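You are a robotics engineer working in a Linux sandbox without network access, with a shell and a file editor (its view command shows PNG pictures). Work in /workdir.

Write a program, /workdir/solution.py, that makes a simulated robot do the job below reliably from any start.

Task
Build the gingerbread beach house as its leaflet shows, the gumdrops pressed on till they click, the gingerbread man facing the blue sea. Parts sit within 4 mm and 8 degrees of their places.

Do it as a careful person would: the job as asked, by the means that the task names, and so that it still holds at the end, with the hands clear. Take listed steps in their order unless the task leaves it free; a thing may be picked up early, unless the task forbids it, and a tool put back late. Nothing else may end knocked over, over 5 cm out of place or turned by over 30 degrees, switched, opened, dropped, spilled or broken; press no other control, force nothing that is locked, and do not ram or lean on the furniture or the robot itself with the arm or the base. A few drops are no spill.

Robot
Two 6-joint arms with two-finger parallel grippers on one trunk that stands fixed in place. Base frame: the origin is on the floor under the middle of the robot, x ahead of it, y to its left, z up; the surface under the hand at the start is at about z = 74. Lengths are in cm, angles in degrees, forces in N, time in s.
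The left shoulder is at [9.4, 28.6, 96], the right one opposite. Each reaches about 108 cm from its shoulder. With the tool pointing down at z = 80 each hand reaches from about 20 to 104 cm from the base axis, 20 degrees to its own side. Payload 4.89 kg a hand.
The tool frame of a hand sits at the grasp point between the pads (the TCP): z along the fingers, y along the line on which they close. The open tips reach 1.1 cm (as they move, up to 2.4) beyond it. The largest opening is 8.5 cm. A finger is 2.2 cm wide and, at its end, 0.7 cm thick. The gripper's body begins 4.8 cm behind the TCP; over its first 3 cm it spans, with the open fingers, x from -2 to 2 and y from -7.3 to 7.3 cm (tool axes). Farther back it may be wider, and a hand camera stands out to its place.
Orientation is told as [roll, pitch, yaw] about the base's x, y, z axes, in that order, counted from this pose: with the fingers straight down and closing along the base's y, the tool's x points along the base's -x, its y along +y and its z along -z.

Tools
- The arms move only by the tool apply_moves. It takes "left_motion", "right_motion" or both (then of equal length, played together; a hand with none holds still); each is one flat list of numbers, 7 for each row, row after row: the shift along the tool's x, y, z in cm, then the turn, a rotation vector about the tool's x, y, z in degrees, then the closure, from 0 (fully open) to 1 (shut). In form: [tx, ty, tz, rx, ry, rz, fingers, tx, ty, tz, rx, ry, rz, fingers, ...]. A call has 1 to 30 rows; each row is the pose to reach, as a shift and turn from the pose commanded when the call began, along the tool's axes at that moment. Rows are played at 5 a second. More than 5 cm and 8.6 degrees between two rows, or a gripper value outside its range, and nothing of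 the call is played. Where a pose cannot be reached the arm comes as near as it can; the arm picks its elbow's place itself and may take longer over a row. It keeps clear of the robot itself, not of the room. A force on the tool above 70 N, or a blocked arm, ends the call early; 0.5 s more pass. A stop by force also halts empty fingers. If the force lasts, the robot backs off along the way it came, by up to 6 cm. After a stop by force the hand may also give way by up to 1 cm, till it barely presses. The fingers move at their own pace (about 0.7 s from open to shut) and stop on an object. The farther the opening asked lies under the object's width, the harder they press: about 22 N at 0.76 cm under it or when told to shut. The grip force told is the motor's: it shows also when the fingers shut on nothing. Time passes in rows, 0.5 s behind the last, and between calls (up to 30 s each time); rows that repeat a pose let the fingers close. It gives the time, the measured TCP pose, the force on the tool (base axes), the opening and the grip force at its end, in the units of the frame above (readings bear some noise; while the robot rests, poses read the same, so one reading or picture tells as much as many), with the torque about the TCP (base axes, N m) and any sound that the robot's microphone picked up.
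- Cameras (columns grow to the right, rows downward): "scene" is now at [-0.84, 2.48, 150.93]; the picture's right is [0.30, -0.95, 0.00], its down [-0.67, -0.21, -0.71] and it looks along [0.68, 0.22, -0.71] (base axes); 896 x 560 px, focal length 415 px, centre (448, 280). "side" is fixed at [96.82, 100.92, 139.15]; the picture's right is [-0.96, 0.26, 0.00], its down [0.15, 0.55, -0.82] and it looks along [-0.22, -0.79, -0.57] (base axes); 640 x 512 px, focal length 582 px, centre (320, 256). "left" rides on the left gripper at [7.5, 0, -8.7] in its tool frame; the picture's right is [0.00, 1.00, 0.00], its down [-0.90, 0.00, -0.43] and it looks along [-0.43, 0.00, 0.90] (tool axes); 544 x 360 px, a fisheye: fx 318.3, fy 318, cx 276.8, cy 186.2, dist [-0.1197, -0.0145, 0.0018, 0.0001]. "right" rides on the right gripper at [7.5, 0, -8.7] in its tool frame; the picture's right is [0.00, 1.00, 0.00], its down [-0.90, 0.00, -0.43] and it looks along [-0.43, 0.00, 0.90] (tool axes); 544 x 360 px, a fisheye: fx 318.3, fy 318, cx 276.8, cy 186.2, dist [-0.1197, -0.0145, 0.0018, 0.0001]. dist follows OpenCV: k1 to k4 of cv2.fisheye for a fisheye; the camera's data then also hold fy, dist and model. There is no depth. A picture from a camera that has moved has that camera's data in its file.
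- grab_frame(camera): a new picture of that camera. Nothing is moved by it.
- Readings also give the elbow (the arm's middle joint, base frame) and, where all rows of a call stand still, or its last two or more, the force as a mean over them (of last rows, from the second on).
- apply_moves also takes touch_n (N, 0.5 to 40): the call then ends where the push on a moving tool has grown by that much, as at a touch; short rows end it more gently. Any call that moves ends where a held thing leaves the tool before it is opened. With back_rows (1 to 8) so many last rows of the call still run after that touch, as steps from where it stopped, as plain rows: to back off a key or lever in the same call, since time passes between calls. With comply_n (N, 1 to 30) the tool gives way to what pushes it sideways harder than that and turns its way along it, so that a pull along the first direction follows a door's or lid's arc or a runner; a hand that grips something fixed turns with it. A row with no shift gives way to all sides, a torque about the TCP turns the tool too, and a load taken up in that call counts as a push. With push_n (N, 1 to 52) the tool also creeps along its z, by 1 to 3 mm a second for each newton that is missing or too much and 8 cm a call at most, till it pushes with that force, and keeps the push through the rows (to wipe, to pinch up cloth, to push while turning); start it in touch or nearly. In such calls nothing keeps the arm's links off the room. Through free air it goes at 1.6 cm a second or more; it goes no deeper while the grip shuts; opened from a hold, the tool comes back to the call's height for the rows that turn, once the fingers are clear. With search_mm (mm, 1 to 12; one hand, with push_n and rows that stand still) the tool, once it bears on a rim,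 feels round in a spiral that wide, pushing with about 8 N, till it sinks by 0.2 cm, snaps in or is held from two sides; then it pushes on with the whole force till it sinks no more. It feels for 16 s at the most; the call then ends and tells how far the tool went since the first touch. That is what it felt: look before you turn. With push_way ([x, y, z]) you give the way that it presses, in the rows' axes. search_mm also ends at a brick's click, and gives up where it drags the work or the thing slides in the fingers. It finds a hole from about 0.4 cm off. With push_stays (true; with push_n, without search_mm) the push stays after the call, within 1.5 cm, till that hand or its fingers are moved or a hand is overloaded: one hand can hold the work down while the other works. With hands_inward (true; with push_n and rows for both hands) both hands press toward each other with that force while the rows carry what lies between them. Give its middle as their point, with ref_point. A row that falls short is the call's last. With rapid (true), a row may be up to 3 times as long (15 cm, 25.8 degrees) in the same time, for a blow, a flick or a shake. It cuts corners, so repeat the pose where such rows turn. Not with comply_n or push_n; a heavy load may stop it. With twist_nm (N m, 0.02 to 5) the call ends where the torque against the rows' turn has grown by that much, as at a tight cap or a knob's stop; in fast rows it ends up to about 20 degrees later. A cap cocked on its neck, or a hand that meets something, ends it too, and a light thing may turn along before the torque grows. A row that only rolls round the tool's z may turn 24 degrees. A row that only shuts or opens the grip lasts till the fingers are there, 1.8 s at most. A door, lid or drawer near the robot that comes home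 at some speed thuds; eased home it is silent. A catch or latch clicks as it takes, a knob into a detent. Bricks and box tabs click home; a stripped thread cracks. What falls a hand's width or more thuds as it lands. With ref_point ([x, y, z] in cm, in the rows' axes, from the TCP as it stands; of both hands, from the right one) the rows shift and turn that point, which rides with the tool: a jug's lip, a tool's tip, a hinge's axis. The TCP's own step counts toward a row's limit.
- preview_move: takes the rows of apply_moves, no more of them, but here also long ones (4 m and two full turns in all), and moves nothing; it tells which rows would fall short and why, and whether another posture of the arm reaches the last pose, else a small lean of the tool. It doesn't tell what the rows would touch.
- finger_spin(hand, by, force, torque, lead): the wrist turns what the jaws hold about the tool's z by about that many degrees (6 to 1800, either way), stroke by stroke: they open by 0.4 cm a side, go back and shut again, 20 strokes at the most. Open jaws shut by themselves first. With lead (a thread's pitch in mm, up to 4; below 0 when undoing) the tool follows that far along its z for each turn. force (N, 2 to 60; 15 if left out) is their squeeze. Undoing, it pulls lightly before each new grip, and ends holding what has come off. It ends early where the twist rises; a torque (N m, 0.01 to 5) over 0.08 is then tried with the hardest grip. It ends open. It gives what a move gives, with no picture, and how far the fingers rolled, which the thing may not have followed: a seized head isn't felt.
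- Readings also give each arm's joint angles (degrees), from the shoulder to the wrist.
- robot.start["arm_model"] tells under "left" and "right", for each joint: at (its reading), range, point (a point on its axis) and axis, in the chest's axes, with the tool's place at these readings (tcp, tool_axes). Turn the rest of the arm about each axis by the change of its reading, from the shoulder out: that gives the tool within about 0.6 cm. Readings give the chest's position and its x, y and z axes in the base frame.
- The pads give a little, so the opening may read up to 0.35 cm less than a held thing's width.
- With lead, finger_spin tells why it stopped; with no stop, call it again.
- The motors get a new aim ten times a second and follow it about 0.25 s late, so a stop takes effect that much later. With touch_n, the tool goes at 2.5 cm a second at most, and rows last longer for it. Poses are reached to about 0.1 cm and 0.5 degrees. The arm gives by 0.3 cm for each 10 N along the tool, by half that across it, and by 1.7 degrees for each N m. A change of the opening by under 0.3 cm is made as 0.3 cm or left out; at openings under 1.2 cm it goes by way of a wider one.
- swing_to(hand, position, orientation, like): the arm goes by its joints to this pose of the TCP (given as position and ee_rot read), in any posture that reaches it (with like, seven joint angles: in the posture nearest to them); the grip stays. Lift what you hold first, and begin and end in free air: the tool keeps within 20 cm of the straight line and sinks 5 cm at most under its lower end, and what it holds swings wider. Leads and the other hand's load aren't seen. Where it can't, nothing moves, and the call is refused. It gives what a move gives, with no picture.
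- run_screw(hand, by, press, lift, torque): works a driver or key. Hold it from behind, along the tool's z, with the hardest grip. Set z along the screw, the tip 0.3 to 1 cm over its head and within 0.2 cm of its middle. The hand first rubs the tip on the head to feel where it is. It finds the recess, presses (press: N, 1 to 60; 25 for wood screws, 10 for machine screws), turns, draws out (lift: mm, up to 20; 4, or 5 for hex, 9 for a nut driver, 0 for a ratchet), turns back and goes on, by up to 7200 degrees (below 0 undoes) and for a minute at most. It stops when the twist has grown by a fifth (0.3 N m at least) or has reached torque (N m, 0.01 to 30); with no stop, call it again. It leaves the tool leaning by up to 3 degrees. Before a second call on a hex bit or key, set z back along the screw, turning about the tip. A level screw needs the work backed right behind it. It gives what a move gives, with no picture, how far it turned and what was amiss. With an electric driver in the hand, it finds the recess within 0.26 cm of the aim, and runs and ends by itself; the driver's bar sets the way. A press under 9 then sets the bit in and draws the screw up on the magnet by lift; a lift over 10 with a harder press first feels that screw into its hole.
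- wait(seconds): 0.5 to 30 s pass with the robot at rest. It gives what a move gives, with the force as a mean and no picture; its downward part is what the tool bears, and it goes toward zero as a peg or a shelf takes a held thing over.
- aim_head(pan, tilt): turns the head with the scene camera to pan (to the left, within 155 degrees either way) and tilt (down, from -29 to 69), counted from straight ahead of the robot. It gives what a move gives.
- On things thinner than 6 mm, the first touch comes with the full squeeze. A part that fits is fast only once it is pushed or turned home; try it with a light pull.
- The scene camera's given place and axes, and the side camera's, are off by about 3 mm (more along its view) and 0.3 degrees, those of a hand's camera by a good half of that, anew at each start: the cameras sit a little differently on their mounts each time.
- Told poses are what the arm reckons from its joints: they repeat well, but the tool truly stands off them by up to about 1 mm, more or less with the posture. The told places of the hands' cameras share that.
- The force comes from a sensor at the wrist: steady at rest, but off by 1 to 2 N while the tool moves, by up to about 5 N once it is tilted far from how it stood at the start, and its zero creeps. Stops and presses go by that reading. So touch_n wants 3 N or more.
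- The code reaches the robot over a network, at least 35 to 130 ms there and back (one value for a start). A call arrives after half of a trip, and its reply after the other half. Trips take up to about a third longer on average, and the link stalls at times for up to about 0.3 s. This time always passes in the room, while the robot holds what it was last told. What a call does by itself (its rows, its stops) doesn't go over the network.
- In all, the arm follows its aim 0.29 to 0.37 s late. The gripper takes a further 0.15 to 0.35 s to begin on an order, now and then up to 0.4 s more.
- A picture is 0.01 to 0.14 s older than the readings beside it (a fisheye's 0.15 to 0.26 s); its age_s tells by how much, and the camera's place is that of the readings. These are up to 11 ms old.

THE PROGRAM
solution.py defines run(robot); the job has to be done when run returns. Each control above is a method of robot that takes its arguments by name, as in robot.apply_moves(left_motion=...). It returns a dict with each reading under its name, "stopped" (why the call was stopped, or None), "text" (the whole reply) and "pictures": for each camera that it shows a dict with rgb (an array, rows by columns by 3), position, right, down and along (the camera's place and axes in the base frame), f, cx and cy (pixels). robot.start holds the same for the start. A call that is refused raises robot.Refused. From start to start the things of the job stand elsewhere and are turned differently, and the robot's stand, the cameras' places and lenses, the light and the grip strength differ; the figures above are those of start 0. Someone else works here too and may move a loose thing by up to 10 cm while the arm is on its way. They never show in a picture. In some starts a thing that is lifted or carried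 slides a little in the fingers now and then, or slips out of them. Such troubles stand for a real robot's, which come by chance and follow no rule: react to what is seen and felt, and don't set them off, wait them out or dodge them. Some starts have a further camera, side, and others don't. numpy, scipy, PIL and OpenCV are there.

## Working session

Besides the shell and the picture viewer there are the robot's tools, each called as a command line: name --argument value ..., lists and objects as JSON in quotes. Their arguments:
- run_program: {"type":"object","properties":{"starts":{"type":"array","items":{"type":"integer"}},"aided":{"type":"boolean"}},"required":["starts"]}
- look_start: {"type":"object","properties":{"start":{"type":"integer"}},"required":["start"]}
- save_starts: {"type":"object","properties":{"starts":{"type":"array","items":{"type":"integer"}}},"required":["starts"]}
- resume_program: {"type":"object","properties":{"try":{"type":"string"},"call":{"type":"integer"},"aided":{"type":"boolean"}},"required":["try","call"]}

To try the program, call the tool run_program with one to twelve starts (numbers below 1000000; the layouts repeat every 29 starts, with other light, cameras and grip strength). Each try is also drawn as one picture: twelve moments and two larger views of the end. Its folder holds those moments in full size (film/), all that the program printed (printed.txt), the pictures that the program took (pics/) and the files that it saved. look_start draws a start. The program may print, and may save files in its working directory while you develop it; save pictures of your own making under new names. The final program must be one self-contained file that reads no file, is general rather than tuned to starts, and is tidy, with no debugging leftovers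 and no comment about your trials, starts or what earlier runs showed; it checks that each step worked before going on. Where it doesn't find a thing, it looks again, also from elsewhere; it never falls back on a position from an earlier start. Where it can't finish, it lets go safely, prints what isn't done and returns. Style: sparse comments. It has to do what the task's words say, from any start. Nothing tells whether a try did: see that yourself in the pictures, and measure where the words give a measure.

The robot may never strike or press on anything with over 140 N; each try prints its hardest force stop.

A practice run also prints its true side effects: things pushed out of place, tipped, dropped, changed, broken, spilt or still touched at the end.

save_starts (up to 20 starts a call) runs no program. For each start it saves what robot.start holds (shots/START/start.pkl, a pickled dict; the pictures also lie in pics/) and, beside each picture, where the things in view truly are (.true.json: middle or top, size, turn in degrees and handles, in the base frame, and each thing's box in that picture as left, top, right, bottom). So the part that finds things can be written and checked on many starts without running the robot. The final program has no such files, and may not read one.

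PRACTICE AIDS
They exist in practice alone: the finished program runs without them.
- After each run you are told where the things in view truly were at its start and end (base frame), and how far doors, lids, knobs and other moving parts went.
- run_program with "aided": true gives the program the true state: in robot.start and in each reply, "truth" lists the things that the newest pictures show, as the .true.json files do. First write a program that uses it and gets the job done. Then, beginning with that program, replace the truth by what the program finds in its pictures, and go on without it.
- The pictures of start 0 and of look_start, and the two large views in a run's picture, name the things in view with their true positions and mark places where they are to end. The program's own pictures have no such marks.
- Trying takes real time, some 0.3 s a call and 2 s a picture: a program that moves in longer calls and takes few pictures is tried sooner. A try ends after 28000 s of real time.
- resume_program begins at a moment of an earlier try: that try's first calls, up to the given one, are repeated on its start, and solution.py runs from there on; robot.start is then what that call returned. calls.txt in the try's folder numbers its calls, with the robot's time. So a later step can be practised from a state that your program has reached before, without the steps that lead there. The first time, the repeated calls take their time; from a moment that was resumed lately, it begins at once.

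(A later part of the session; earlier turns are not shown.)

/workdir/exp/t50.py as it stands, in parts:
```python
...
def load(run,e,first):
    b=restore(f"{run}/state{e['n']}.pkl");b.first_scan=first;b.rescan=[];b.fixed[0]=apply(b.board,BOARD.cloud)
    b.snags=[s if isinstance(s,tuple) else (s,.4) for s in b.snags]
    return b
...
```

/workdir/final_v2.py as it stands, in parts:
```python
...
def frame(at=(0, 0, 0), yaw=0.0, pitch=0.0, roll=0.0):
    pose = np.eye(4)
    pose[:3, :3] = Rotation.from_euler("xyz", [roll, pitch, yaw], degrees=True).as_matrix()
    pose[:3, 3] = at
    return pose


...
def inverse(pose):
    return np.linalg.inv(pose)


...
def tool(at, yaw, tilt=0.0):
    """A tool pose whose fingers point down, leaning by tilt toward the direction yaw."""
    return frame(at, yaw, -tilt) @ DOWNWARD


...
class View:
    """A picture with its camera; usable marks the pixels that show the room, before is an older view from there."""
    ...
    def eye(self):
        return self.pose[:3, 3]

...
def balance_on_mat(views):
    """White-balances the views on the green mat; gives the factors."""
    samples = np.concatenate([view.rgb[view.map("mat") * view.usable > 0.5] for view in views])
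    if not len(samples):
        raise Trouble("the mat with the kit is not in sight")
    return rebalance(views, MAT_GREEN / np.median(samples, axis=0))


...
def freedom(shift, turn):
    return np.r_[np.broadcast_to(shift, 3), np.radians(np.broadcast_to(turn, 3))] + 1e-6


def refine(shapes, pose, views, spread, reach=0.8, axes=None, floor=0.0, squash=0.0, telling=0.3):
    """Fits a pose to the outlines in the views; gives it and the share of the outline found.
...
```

```bash
cd /workdir && cmp solution.py final_v2.py && echo same; ls runs/046_start281 runs/046_start281/film; cat exp/sheet.py; for s in 281 282 283 284 285 286 287 288 289 290; do echo -n "$s: "; grep -ci snap runs/046_start$s/calls.txt; done; head -20 runs/046_start282/calls.txt
```

```text
same
runs/046_start281:
calls.txt
film
film.png
pics
printed.txt
solution.py

runs/046_start281/film:
00_0s.png
01_38s.png
02_122s.png
03_178s.png
04_282s.png
05_439s.png
06_676s.png
07_927s.png
08_1149s.png
09_1345s.png
10_1661s.png
11_1851s.png
# sheet.py RUNGLOB n n ... : contact sheet of the n-th pictures
import sys,glob,cv2,numpy as np,os
run=glob.glob('runs/'+sys.argv[1])[0];ims=[]
F=sorted((f for f in glob.glob(f'{run}/pics/*.png') if not os.path.basename(f).startswith('000')),key=lambda f:int(os.path.basename(f).split('_')[0]))
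for n in sys.argv[2:]:
    im=cv2.resize(cv2.imread(F[int(n)-1]),(544,360));cv2.putText(im,n,(4,20),0,.7,(0,255,255),2);ims.append(im)
while len(ims)%3: ims.append(np.zeros_like(ims[0]))
cv2.imwrite('o.png',np.vstack([np.hstack(ims[i:i+3]) for i in range(0,len(ims),3)]))
281: 0
282: 0
283: 0
284: 0
285: 0
286: 0
287: 0
288: 0
289: 0
290: 0
1 2.8 s apply_moves
2 5.1 s apply_moves
3 5.2 s grab_frame
4 10.2 s apply_moves
5 10.2 s grab_frame
6 12.8 s apply_moves
7 12.8 s grab_frame
8 15.6 s apply_moves
9 15.6 s grab_frame
10 18.4 s apply_moves
11 18.4 s grab_frame
12 20.4 s apply_moves
13 20.4 s grab_frame
14 23.4 s apply_moves
15 23.4 s grab_frame
16 26.2 s apply_moves
17 26.2 s grab_frame
18 30.6 s apply_moves
19 30.7 s grab_frame
20 32.9 s apply_moves
```

View /workdir/runs/046_start281/film.png

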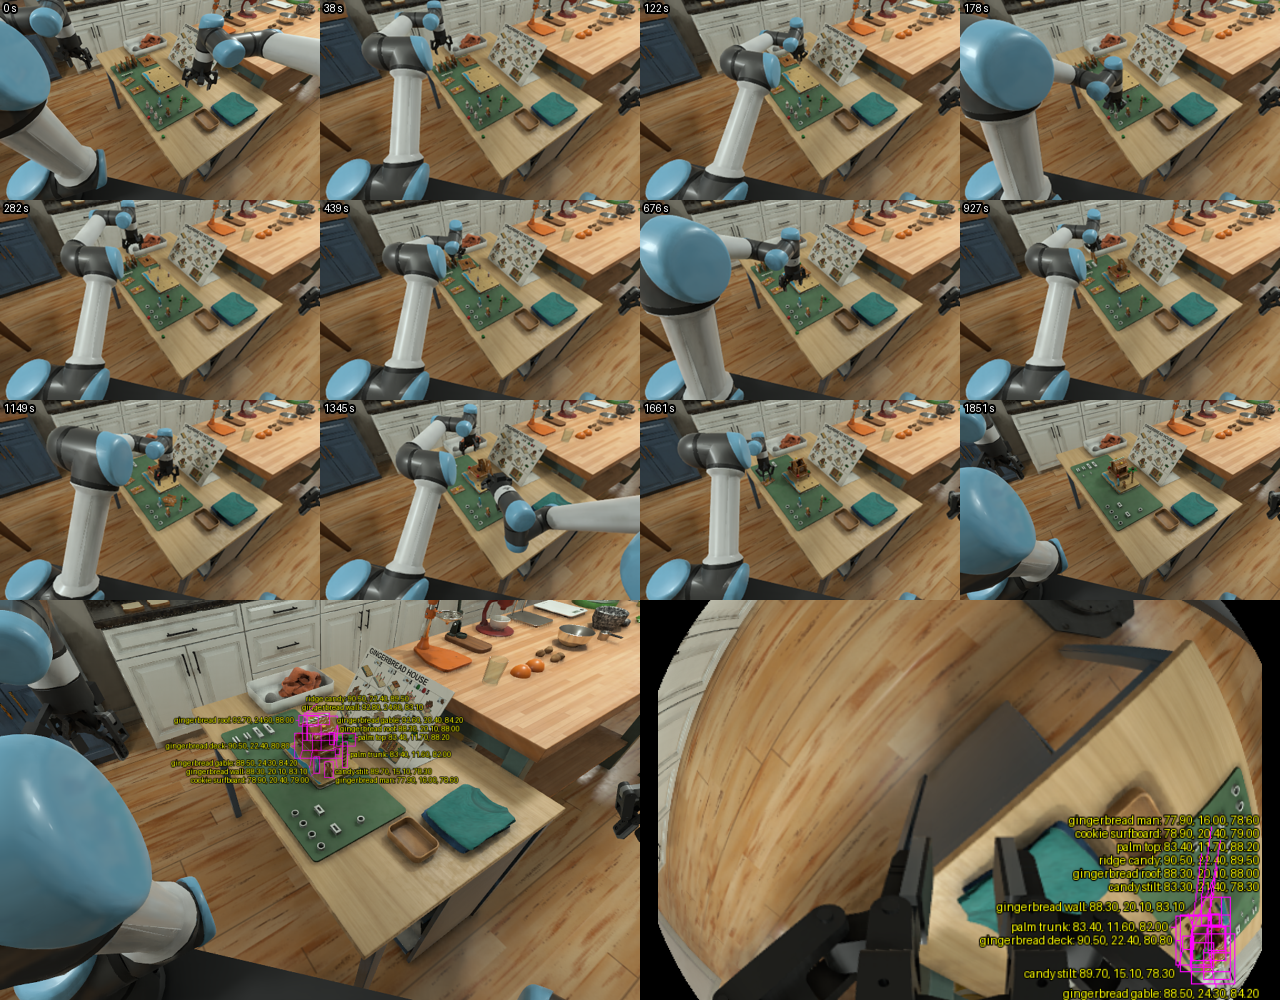

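```bash
cd /workdir && cat > exp/endsheet.py <<'E'
import sys,glob,cv2,numpy as np,os,json
sys.path.insert(0,'.')
import final_v2 as S
def crop(f,pt,half=120):
    im=cv2.imread(f); j=json.load(open(f[:-4]+'.json'))
    return im,j
runs=sorted(glob.glob('runs/'+sys.argv[1]))
rows=[]
for run in runs:
    F=sorted((f for f in glob.glob(f'{run}/pics/*left.png') if not os.path.basename(f).startswith('000')),key=lambda f:int(os.path.basename(f).split('_')[0]))
    ims=[]
    for f in F[-5:]:
        im=cv2.imread(f)[10:330,110:430].copy()
        ims.append(im)
    cv2.putText(ims[0],run[-3:],(4,20),0,.7,(0,255,255),2)
    rows.append(np.hstack(ims))
for i in range(0,len(rows),4):
    cv2.imwrite(f'e{i//4}.png',np.vstack(rows[i:i+4]))
E
OMP_NUM_THREADS=1 python3 exp/endsheet.py '046*'; ls e?.png; ls runs/046_start282/pics | tail -4; cat runs/046_start282/printed.txt
```

```text
e0.png
e1.png
e2.png
496_left.json
496_left.png
498_left.json
498_left.png
The beach house is built.
```

View /workdir/e0.png

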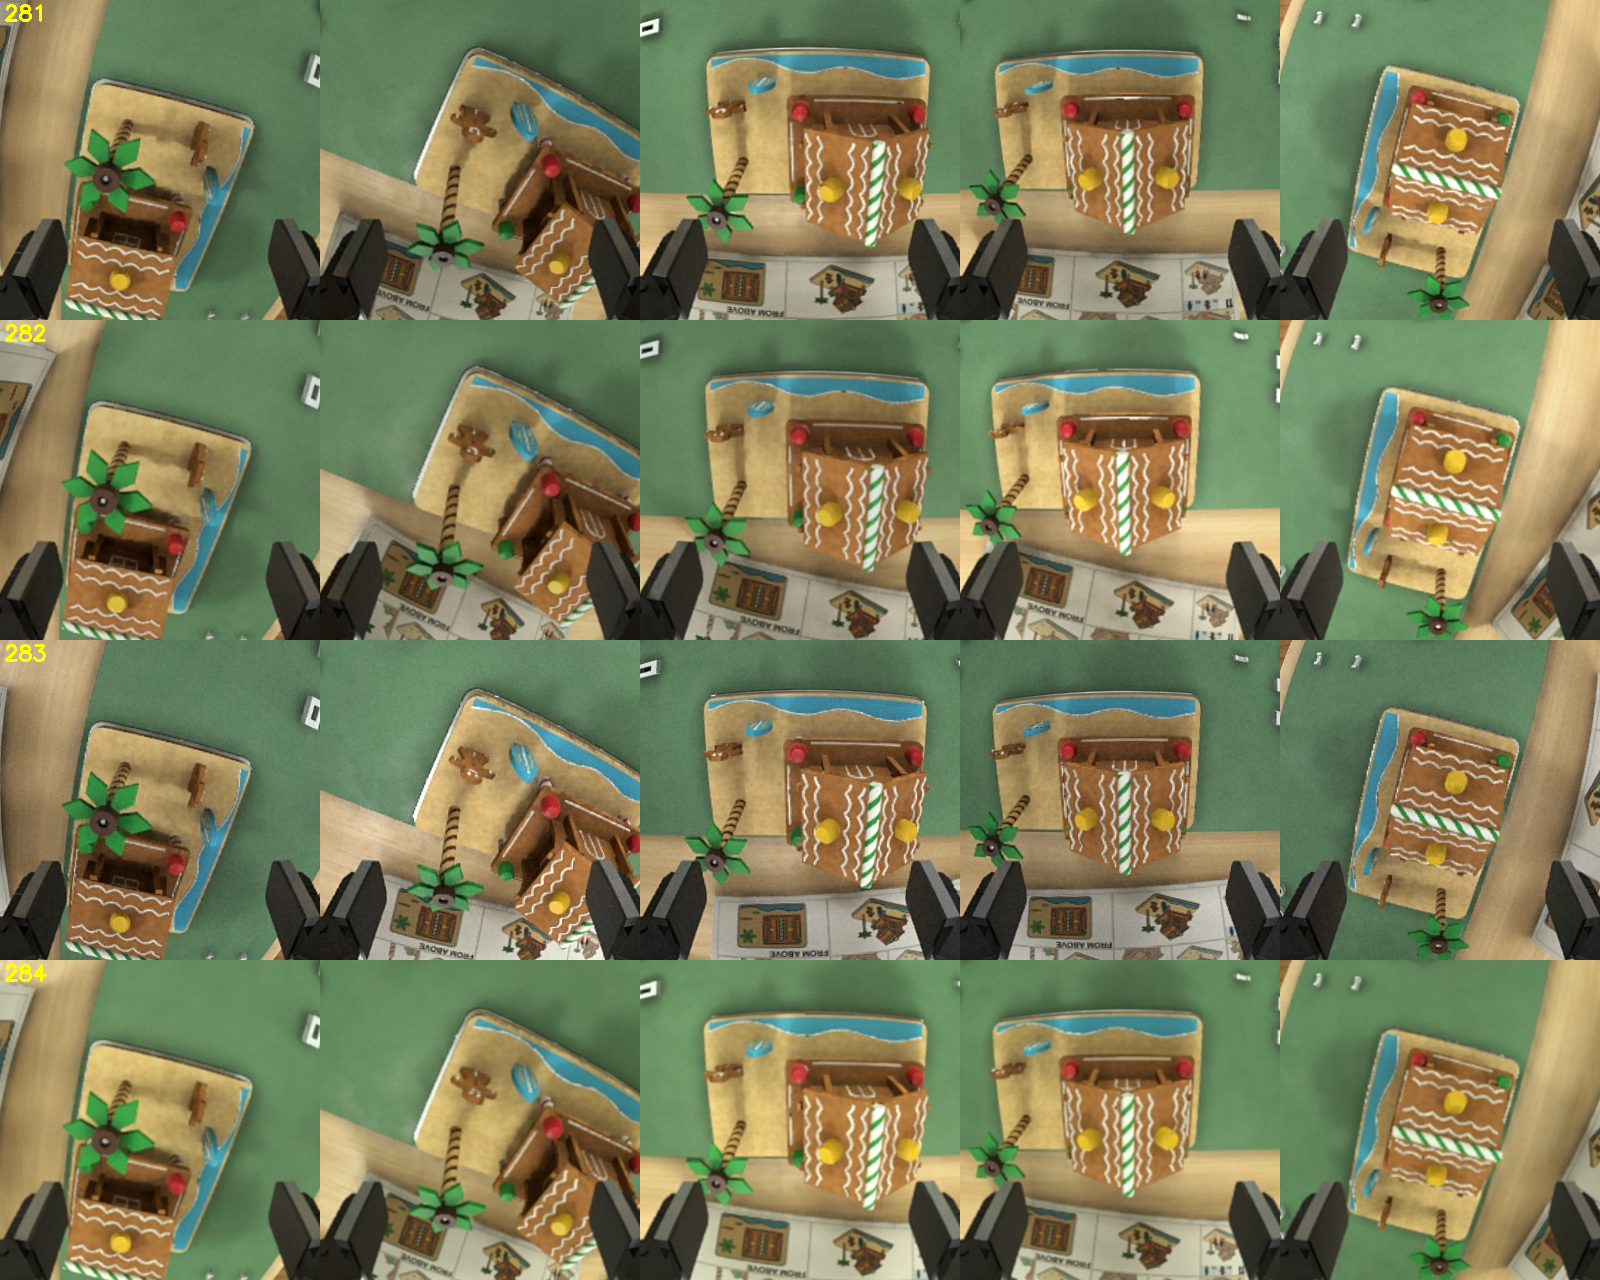

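View /workdir/e1.png

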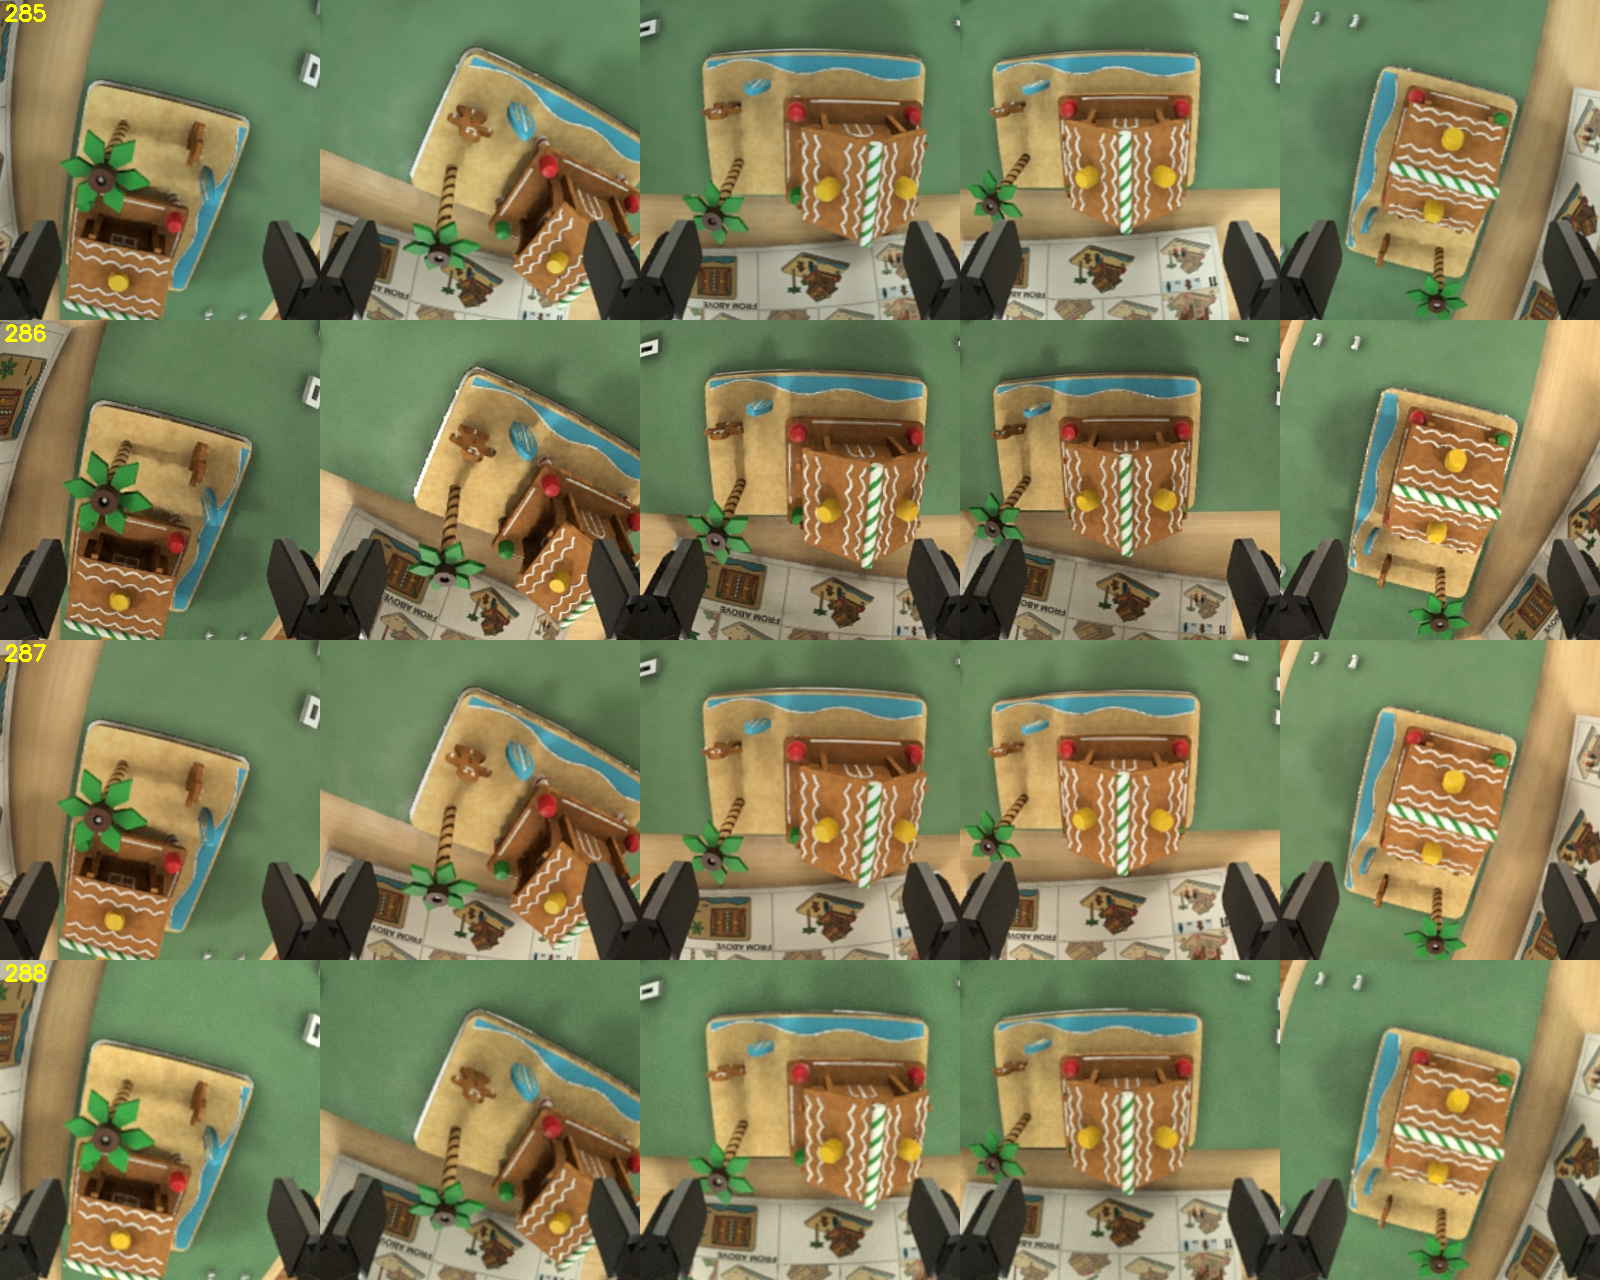

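View /workdir/e2.png

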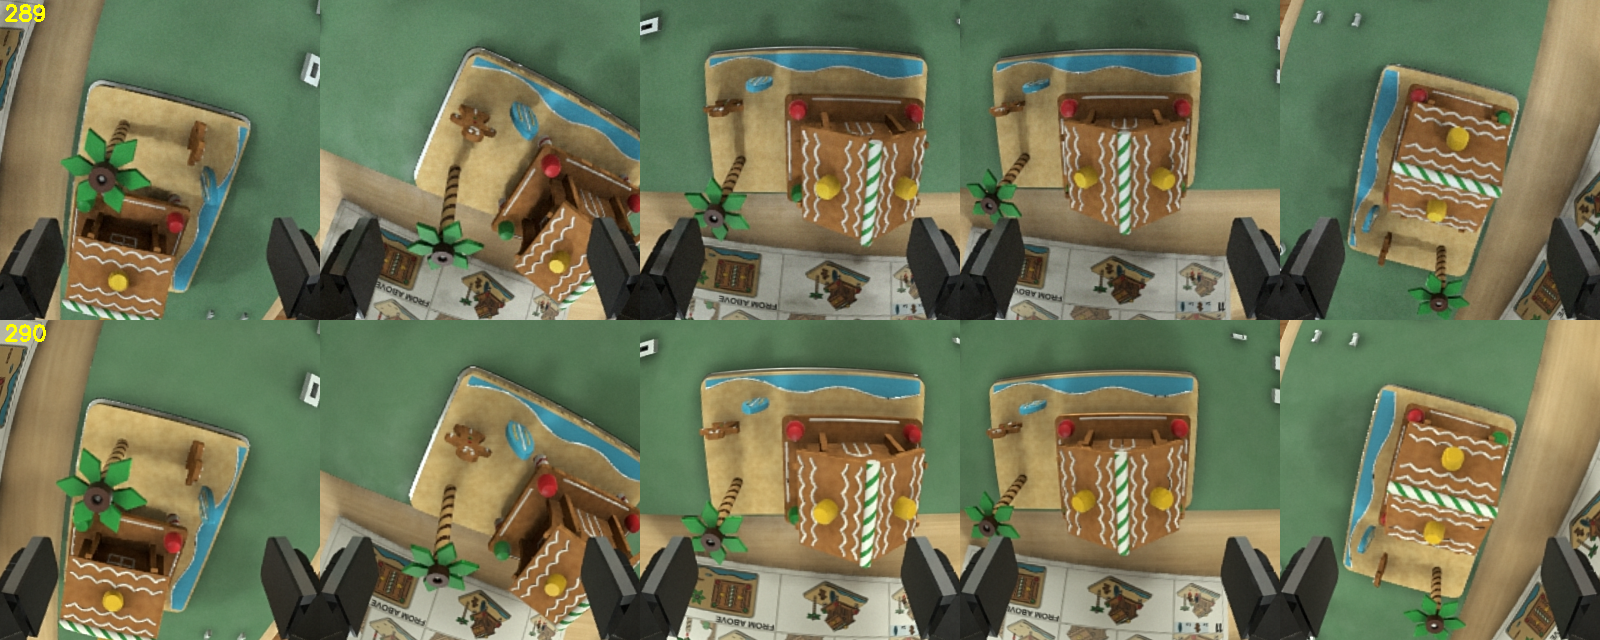

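```bash
cd /workdir && cat runs/046_start282/pics/498_left.json | head -c 900; echo; cat > exp/clicks.py <<'E'
import sys,glob,cv2,numpy as np,os,json
sys.path.insert(0,'.')
import final_v2 as S
P=np.array([(83.3,21.5),(89.7,15.1),(91.4,29.55),(97.8,23.2)])
def view(f):
    j=json.load(open(f[:-4]+'.json')); j=j.get('camera',j) if isinstance(j.get('camera'),dict) else j
    j['rgb']=cv2.imread(f)[...,::-1].copy()
    return S.View(j)
for run in sorted(glob.glob('runs/046*')):
    F=sorted(glob.glob(f'{run}/pics/*left.png'),key=lambda f:int(os.path.basename(f).split('_')[0]))
    mount=S.inverse(S.tool((0,0,0),0))
    m=np.eye(4); m[:3,3]=(7.5,0,-8.7); m[:3,:3]=np.c_[(0,1,0),(-.9,0,-.43),(-.43,0,.9)]
    out=[]
    for n,f in enumerate(F[1:],1):
        j=json.load(open(f[:-4]+'.json'))
        T=np.eye(4);T[:3,3]=j['position'];T[:3,:3]=np.c_[j['right'],j['down'],j['along']]
        t=(T@np.linalg.inv(m))[:3,3]
        d=np.linalg.norm(P-t[:2],axis=1)
        if d.min()<3.2 and 83<t[2]<92: out.append(f'{n}:p{d.argmin()}({d.min():.1f},{t[2]:.1f})')
    print(run[-3:],len(F),' '.join(out))
E
OMP_NUM_THREADS=1 python3 exp/clicks.py
```

```text
{"position": [93.71, 27.75, 113.85], "right": [0.8664, -0.4994, -0.0037], "down": [-0.4849, -0.8431, 0.2325], "along": [-0.1193, -0.1996, -0.9726], "f": 318.3, "cx": 276.8, "cy": 186.2, "fy": 318.0, "dist": [-0.1197, -0.0145, 0.0018, 0.0001], "model": "fisheye", "age_s": 0.219}
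281 364 1:p1(2.9,89.4) 3:p0(2.5,88.5) 30:p3(1.2,86.0) 31:p3(1.9,86.5) 35:p2(0.0,86.0) 36:p2(0.2,86.8) 40:p1(0.1,86.1) 41:p1(0.0,86.4) 45:p0(0.1,85.9) 46:p0(0.1,86.8) 103:p3(1.2,88.9) 106:p2(0.1,88.7) 183:p0(0.1,88.7)
282 126 1:p1(3.1,89.5) 3:p0(2.1,88.5) 30:p3(1.2,86.1) 31:p3(2.0,86.5) 35:p2(0.1,85.9) 36:p2(0.1,86.5) 40:p1(0.1,86.0) 41:p1(0.2,86.5) 45:p0(0.1,86.1) 46:p0(0.1,86.8) 55:p3(1.3,88.8) 58:p2(0.2,88.7) 64:p0(2.0,88.7)
283 126 1:p1(2.8,89.4) 3:p0(2.5,88.5) 30:p3(1.1,86.0) 31:p3(1.8,86.4) 35:p2(0.1,85.7) 36:p2(0.1,86.6) 40:p1(0.1,85.9) 41:p1(0.0,86.5) 45:p0(0.2,85.7) 46:p0(0.1,86.6) 55:p3(0.7,88.7) 58:p2(0.1,88.6) 61:p1(2.5,88.2)
284 126 1:p1(3.2,89.4) 3:p0(2.2,88.5) 30:p3(1.1,85.7) 31:p3(2.0,86.3) 35:p2(0.1,86.1) 36:p2(0.1,86.8) 40:p1(0.2,85.8) 41:p1(0.1,86.4) 45:p0(0.1,86.0) 46:p0(0.1,86.7) 52:p2(2.5,88.9) 55:p3(1.3,88.8) 58:p2(0.3,88.8) 64:p0(0.0,88.8)
285 171 1:p1(2.8,89.5) 3:p0(2.5,88.5) 30:p3(1.2,86.1) 31:p3(2.0,86.6) 35:p2(0.2,86.0) 36:p2(0.2,86.8) 40:p1(0.1,86.1) 41:p1(0.2,86.8) 45:p0(0.1,86.0) 46:p0(0.1,86.9) 52:p2(3.1,89.2) 55:p3(1.4,89.1) 58:p2(1.6,88.8) 61:p1(0.8,88.9)
286 154 3:p0(2.1,88.6) 30:p3(1.1,86.3) 31:p3(1.9,86.6) 35:p2(0.1,85.9) 36:p2(0.0,86.9) 40:p1(0.3,86.0) 41:p1(0.1,86.8) 45:p0(0.1,86.0) 46:p0(0.1,86.8) 55:p3(1.3,88.8) 58:p2(0.2,88.9) 61:p1(0.2,88.9) 64:p0(2.4,88.6)
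287 197 1:p1(3.0,89.3) 30:p3(1.3,86.1) 31:p3(2.1,86.2) 35:p2(0.2,85.9) 36:p2(0.2,86.8) 40:p1(0.2,86.1) 41:p1(0.3,86.8) 45:p0(0.1,86.0) 46:p0(0.2,86.8) 55:p3(1.5,88.9) 86:p2(2.7,88.2) 89:p1(0.4,88.8)
288 126 3:p0(2.2,88.5) 30:p3(1.3,86.2) 31:p3(2.0,86.5) 35:p2(0.2,85.9) 36:p2(0.2,86.7) 40:p1(0.1,85.9) 41:p1(0.2,86.7) 45:p0(0.1,85.9) 46:p0(0.1,86.7) 55:p3(1.3,89.0) 58:p2(0.1,88.6) 61:p1(2.0,88.6) 64:p0(1.7,88.7)
289 126 3:p0(1.9,88.5) 30:p3(1.3,86.0) 31:p3(2.0,86.3) 35:p2(0.2,86.0) 36:p2(0.2,86.6) 40:p1(0.2,86.1) 41:p1(0.1,86.8) 45:p0(0.2,86.1) 46:p0(0.1,86.8) 55:p3(1.4,88.9) 58:p2(0.2,88.9) 61:p1(0.2,88.8) 64:p0(1.9,88.7)
290 154 3:p0(2.3,88.5) 30:p3(1.1,86.2) 31:p3(1.9,86.4) 63:p2(0.3,86.0) 64:p2(0.1,86.3) 68:p1(0.2,85.8) 69:p1(0.3,86.3) 73:p0(0.3,85.9) 74:p0(0.1,86.6) 80:p2(2.7,88.9) 83:p3(1.1,88.6) 86:p2(0.3,88.7) 89:p1(0.9,88.6) 92:p0(1.4,88.7)
```

```bash
cd /workdir && cat > exp/clicks2.py <<'E'
import sys,glob,numpy as np,os,json
P=np.array([(83.3,21.5),(89.7,15.1),(91.4,29.55),(97.8,23.2)])
m=np.eye(4); m[:3,3]=(7.5,0,-8.7); m[:3,:3]=np.c_[(0,1,0),(-.9,0,-.43),(-.43,0,.9)]
for s,rng in ((281,[*range(50,62),*range(100,112),*range(176,190)]),(285,range(52,69)),(286,range(52,69)),(287,[*range(52,60),*range(83,97)]),(290,range(80,97))):
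    F=sorted(glob.glob(f'runs/046_start{s}/pics/*left.png'),key=lambda f:int(os.path.basename(f).split('_')[0]))
    print('==',s)
    o=[]
    for n in rng:
        j=json.load(open(F[n][:-4]+'.json'))
        T=np.eye(4);T[:3,3]=j['position'];T[:3,:3]=np.c_[j['right'],j['down'],j['along']]
        t=(T@np.linalg.inv(m))[:3,3]; d=np.linalg.norm(P-t[:2],axis=1)
        o.append(f'{n}:({t[0]:.0f},{t[1]:.0f},{t[2]:.1f})'+(f'*p{d.argmin()}' if d.min()<4 and t[2]<91 else ''))
    print(' '.join(o))
E
python3 exp/clicks2.py; cat runs/046_start281/printed.txt
```

```text
== 281
50:(78,27,92.3) 51:(91,47,92.4) 52:(64,3,92.3) 53:(74,13,92.3) 54:(84,23,92.3) 55:(94,33,92.3) 56:(100,46,90.0) 57:(92,54,92.5) 58:(82,45,92.2) 59:(72,35,92.4) 60:(62,25,92.3) 61:(52,16,92.4) 100:(87,29,89.9) 101:(67,18,84.0) 102:(67,10,82.0) 103:(97,23,88.9)*p3 104:(73,20,84.0) 105:(71,12,82.1) 106:(91,30,88.7)*p2 107:(48,4,82.3) 108:(45,11,80.3) 109:(71,3,92.4) 110:(60,19,92.3) 111:(78,27,92.3) 176:(94,40,92.3) 177:(96,30,91.4) 178:(73,19,83.2) 179:(71,11,81.2) 180:(88,10,86.2) 181:(56,27,84.1) 182:(52,20,82.0) 183:(83,22,88.7)*p0 184:(90,52,91.8) 185:(96,47,89.7) 186:(92,20,94.4) 187:(91,19,94.2) 188:(86,25,96.2) 189:(93,49,91.5)
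== 285
52:(94,30,89.2)*p2 53:(53,29,84.0) 54:(51,21,82.1) 55:(96,23,89.1)*p3 56:(71,6,83.9) 57:(64,10,81.9) 58:(90,30,88.8)*p2 59:(64,12,84.1) 60:(57,7,82.2) 61:(89,16,88.9)*p1 62:(71,4,92.4) 63:(60,19,92.3) 64:(77,27,92.3) 65:(91,47,92.5) 66:(64,4,92.3) 67:(73,13,92.4) 68:(83,23,92.5)
== 286
52:(82,25,89.1) 53:(79,13,84.1) 54:(77,6,81.9) 55:(97,23,88.8)*p3 56:(52,23,84.1) 57:(48,16,82.1) 58:(91,30,88.9)*p2 59:(56,17,84.1) 60:(52,10,82.1) 61:(90,15,88.9)*p1 62:(61,9,83.5) 63:(56,3,81.5) 64:(81,22,88.6)*p0 65:(91,52,91.8) 66:(96,47,89.8) 67:(92,20,94.5) 68:(91,19,94.3)
== 287
52:(82,25,89.1) 53:(77,16,83.9) 54:(74,8,82.0) 55:(96,23,88.9)*p3 56:(74,1,84.0) 57:(68,6,82.0) 58:(72,4,92.3) 59:(62,20,92.3) 83:(64,-5,92.3) 84:(70,6,83.1) 85:(66,-1,81.2) 86:(91,32,88.2)*p2 87:(71,16,84.1) 88:(69,9,82.1) 89:(89,15,88.8)*p1 90:(72,4,92.3) 91:(62,19,92.4) 92:(79,27,92.2) 93:(93,48,92.2) 94:(66,4,92.3) 95:(75,14,92.4) 96:(85,24,92.3)
== 290
80:(94,30,88.9)*p2 81:(54,30,83.8) 82:(52,22,81.9) 83:(97,23,88.6)*p3 84:(81,11,84.0) 85:(79,4,82.0) 86:(91,30,88.7)*p2 87:(72,12,84.0) 88:(68,5,81.9) 89:(90,16,88.6)*p1 90:(64,37,82.2) 91:(58,32,80.9) 92:(85,22,88.7)*p0 93:(90,52,91.6) 94:(96,47,89.7) 95:(92,20,94.2) 96:(91,19,94.1)
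Trying again: the green gumdrop left the fingers.
Trying again: the gable did not go into its place.
Trying again: the fingers missed the gable.
Trying again: the fingers missed the gable.
Trying again: the fingers missed the gable.
The beach house is built.
```

```bash
cd /workdir && sed -i 's/^for s,rng in .*/for s,rng in ((285,range(100,116)),(287,range(126,142))):/' exp/clicks2.py && python3 exp/clicks2.py; cat > exp/measure.py <<'E'
import sys,glob,cv2,numpy as np,os,json
sys.path.insert(0,'.')
import final_v2 as S
P=[((83.3,21.5),S.RED_DROP),((91.4,29.55),S.RED_DROP),((89.7,15.1),S.GREEN_DROP),((97.8,23.2),S.GREEN_DROP)]
for run in sorted(glob.glob('runs/046*')):
    F=sorted(glob.glob(f'{run}/pics/*left.png'),key=lambda f:int(os.path.basename(f).split('_')[0]))
    V=[]
    for f in F[-5:]:
        j=json.load(open(f[:-4]+'.json')); j['rgb']=cv2.imread(f)[...,::-1].copy(); V.append(S.View(j))
    S.balance_on_mat(V)
    o=[]
    for p,k in P:
        place=S.frame((*p,76.5+3.9))
        pose,share=S.refine(k.shapes,place,V,S.freedom(0.5,0.1),0.5)
        d=pose[:3,3]-place[:3,3]
        o.append(f'({d[0]:+.2f},{d[1]:+.2f},{d[2]:+.2f}) s{share:.2f}')
    print(run[-3:],*o)
E
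OMP_NUM_THREADS=1 python3 exp/measure.py
```

```text
== 285
100:(69,1,92.4) 101:(68,26,92.5) 102:(84,45,92.4) 103:(93,40,92.5) 104:(96,31,92.0) 105:(70,22,83.3) 106:(65,28,81.3) 107:(84,27,86.3) 108:(90,53,91.7) 109:(96,47,89.8) 110:(92,20,94.5) 111:(91,19,94.2) 112:(85,25,96.2) 113:(93,49,91.7) 114:(99,43,89.6) 115:(87,23,94.5)
== 287
126:(54,16,92.3) 127:(52,8,92.4) 128:(70,2,92.5) 129:(70,28,92.3) 130:(86,46,92.3) 131:(95,41,92.1) 132:(97,31,91.0) 133:(71,38,83.2) 134:(71,30,81.2) 135:(82,26,86.4) 136:(90,52,91.7) 137:(96,46,89.8) 138:(91,19,94.3) 139:(91,19,94.3) 140:(86,25,96.3) 141:(93,48,91.5)
281 (+0.02,+0.08,-0.16) s0.59 (+0.02,+0.13,-0.12) s0.55 (+0.07,+0.08,-0.20) s0.41 (+0.07,+0.10,-0.01) s0.08
282 (-0.07,-0.16,+0.15) s0.57 (-0.06,-0.04,+0.01) s0.56 (+0.05,-0.15,+0.02) s0.39 (-0.12,+0.02,-0.03) s0.08
283 (-0.03,-0.13,+0.07) s0.67 (-0.03,-0.12,-0.12) s0.60 (-0.05,-0.03,-0.02) s0.41 (-0.20,+0.01,-0.04) s0.09
284 (+0.06,-0.03,+0.10) s0.59 (-0.09,+0.05,+0.04) s0.54 (+0.04,-0.01,+0.06) s0.42 (-0.14,+0.03,-0.03) s0.09
285 (-0.18,-0.08,+0.07) s0.52 (-0.12,-0.04,-0.13) s0.48 (-0.06,-0.08,-0.16) s0.31 (-0.11,+0.22,-0.04) s0.05
286 (+0.11,-0.08,-0.07) s0.61 (-0.03,-0.05,-0.12) s0.52 (+0.04,-0.04,-0.13) s0.36 (-0.07,+0.05,-0.02) s0.08
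287 (-0.34,-0.37,+0.11) s0.46 (-0.34,-0.25,-0.09) s0.41 (-0.23,-0.48,-0.10) s0.27 (-0.34,+0.03,-0.06) s0.10
288 (-0.03,-0.01,-0.10) s0.61 (-0.10,+0.03,-0.13) s0.50 (-0.01,+0.01,-0.09) s0.41 (-0.18,-0.04,-0.02) s0.07
289 (-0.27,-0.02,+0.12) s0.61 (-0.10,+0.10,-0.17) s0.52 (-0.01,-0.06,-0.20) s0.32 (-0.04,+0.25,-0.04) s0.09
290 (-0.32,-0.24,+0.05) s0.45 (-0.43,+0.01,-0.13) s0.42 (-0.21,-0.29,-0.17) s0.27 (-0.08,+0.22,-0.03) s0.05
```

```bash
cd /workdir && python3 - <<'E'
import glob,os,json,numpy as np
m=np.eye(4); m[:3,3]=(7.5,0,-8.7); m[:3,:3]=np.c_[(0,1,0),(-.9,0,-.43),(-.43,0,.9)]
for s,rng in ((281,range(184,325)),(286,range(95,140))):
    F=sorted(glob.glob(f'runs/046_start{s}/pics/*left.png'),key=lambda f:int(os.path.basename(f).split('_')[0]))
    o=[]
    for n in rng:
        j=json.load(open(F[n][:-4]+'.json'))
        T=np.eye(4);T[:3,3]=j['position'];T[:3,:3]=np.c_[j['right'],j['down'],j['along']]
        t=(T@np.linalg.inv(m))[:3,3]
        if not 91.0<t[2]<92.6: o.append(f'{n}:({t[0]:.0f},{t[1]:.0f},{t[2]:.0f})')
    print(s,' '.join(o))
E
```

```text
281 185:(96,47,90) 186:(92,20,94) 187:(91,19,94) 188:(86,25,96) 190:(99,43,90) 191:(87,23,94) 193:(68,17,87) 202:(100,46,90) 214:(72,13,87) 215:(69,17,86) 216:(67,13,87) 217:(62,11,87) 218:(65,8,87) 219:(69,5,86) 228:(100,46,90) 240:(76,6,83) 241:(68,6,81) 242:(53,17,120) 243:(56,10,118) 245:(60,19,103) 248:(64,3,106) 252:(100,46,90) 257:(53,15,111) 258:(51,7,112) 264:(50,16,120) 265:(54,9,118) 267:(61,19,103) 270:(65,3,106) 274:(100,46,90) 279:(52,15,111) 280:(51,7,112) 286:(55,18,119) 287:(58,11,118) 289:(60,19,103) 292:(64,3,106) 296:(100,46,90) 301:(52,15,111) 302:(51,8,112) 308:(51,17,120) 309:(54,9,118) 310:(88,23,94) 311:(87,23,94) 312:(82,29,96) 313:(85,60,88) 314:(91,54,86) 315:(92,25,97) 317:(87,19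,93) 318:(88,57,88) 319:(94,51,86) 320:(88,20,98) 322:(83,14,93) 323:(71,25,84) 324:(71,33,82)
286 95:(81,40,85) 96:(87,46,83) 97:(90,23,97) 98:(90,23,96) 99:(84,17,98) 100:(65,10,95) 101:(61,3,93) 102:(83,12,93) 103:(83,12,93) 104:(82,4,95) 105:(75,9,84) 106:(71,2,82) 107:(84,12,97) 108:(84,12,91) 109:(84,12,95) 110:(84,20,96) 111:(83,10,99) 112:(83,14,99) 121:(100,48,90) 133:(87,19,97) 134:(84,12,95) 135:(84,12,97) 136:(84,12,90) 137:(84,12,95) 138:(81,4,97) 139:(47,12,87)
```

```bash
cd /workdir && python3 exp/sheet.py '046*281' 189 190 191 192 214 241 243 258 265 309 310 311 && cp o.png o1.png && python3 exp/sheet.py '046*286' 106 107 108 109 110 111 112 134 137
```

```text
(no output)
```

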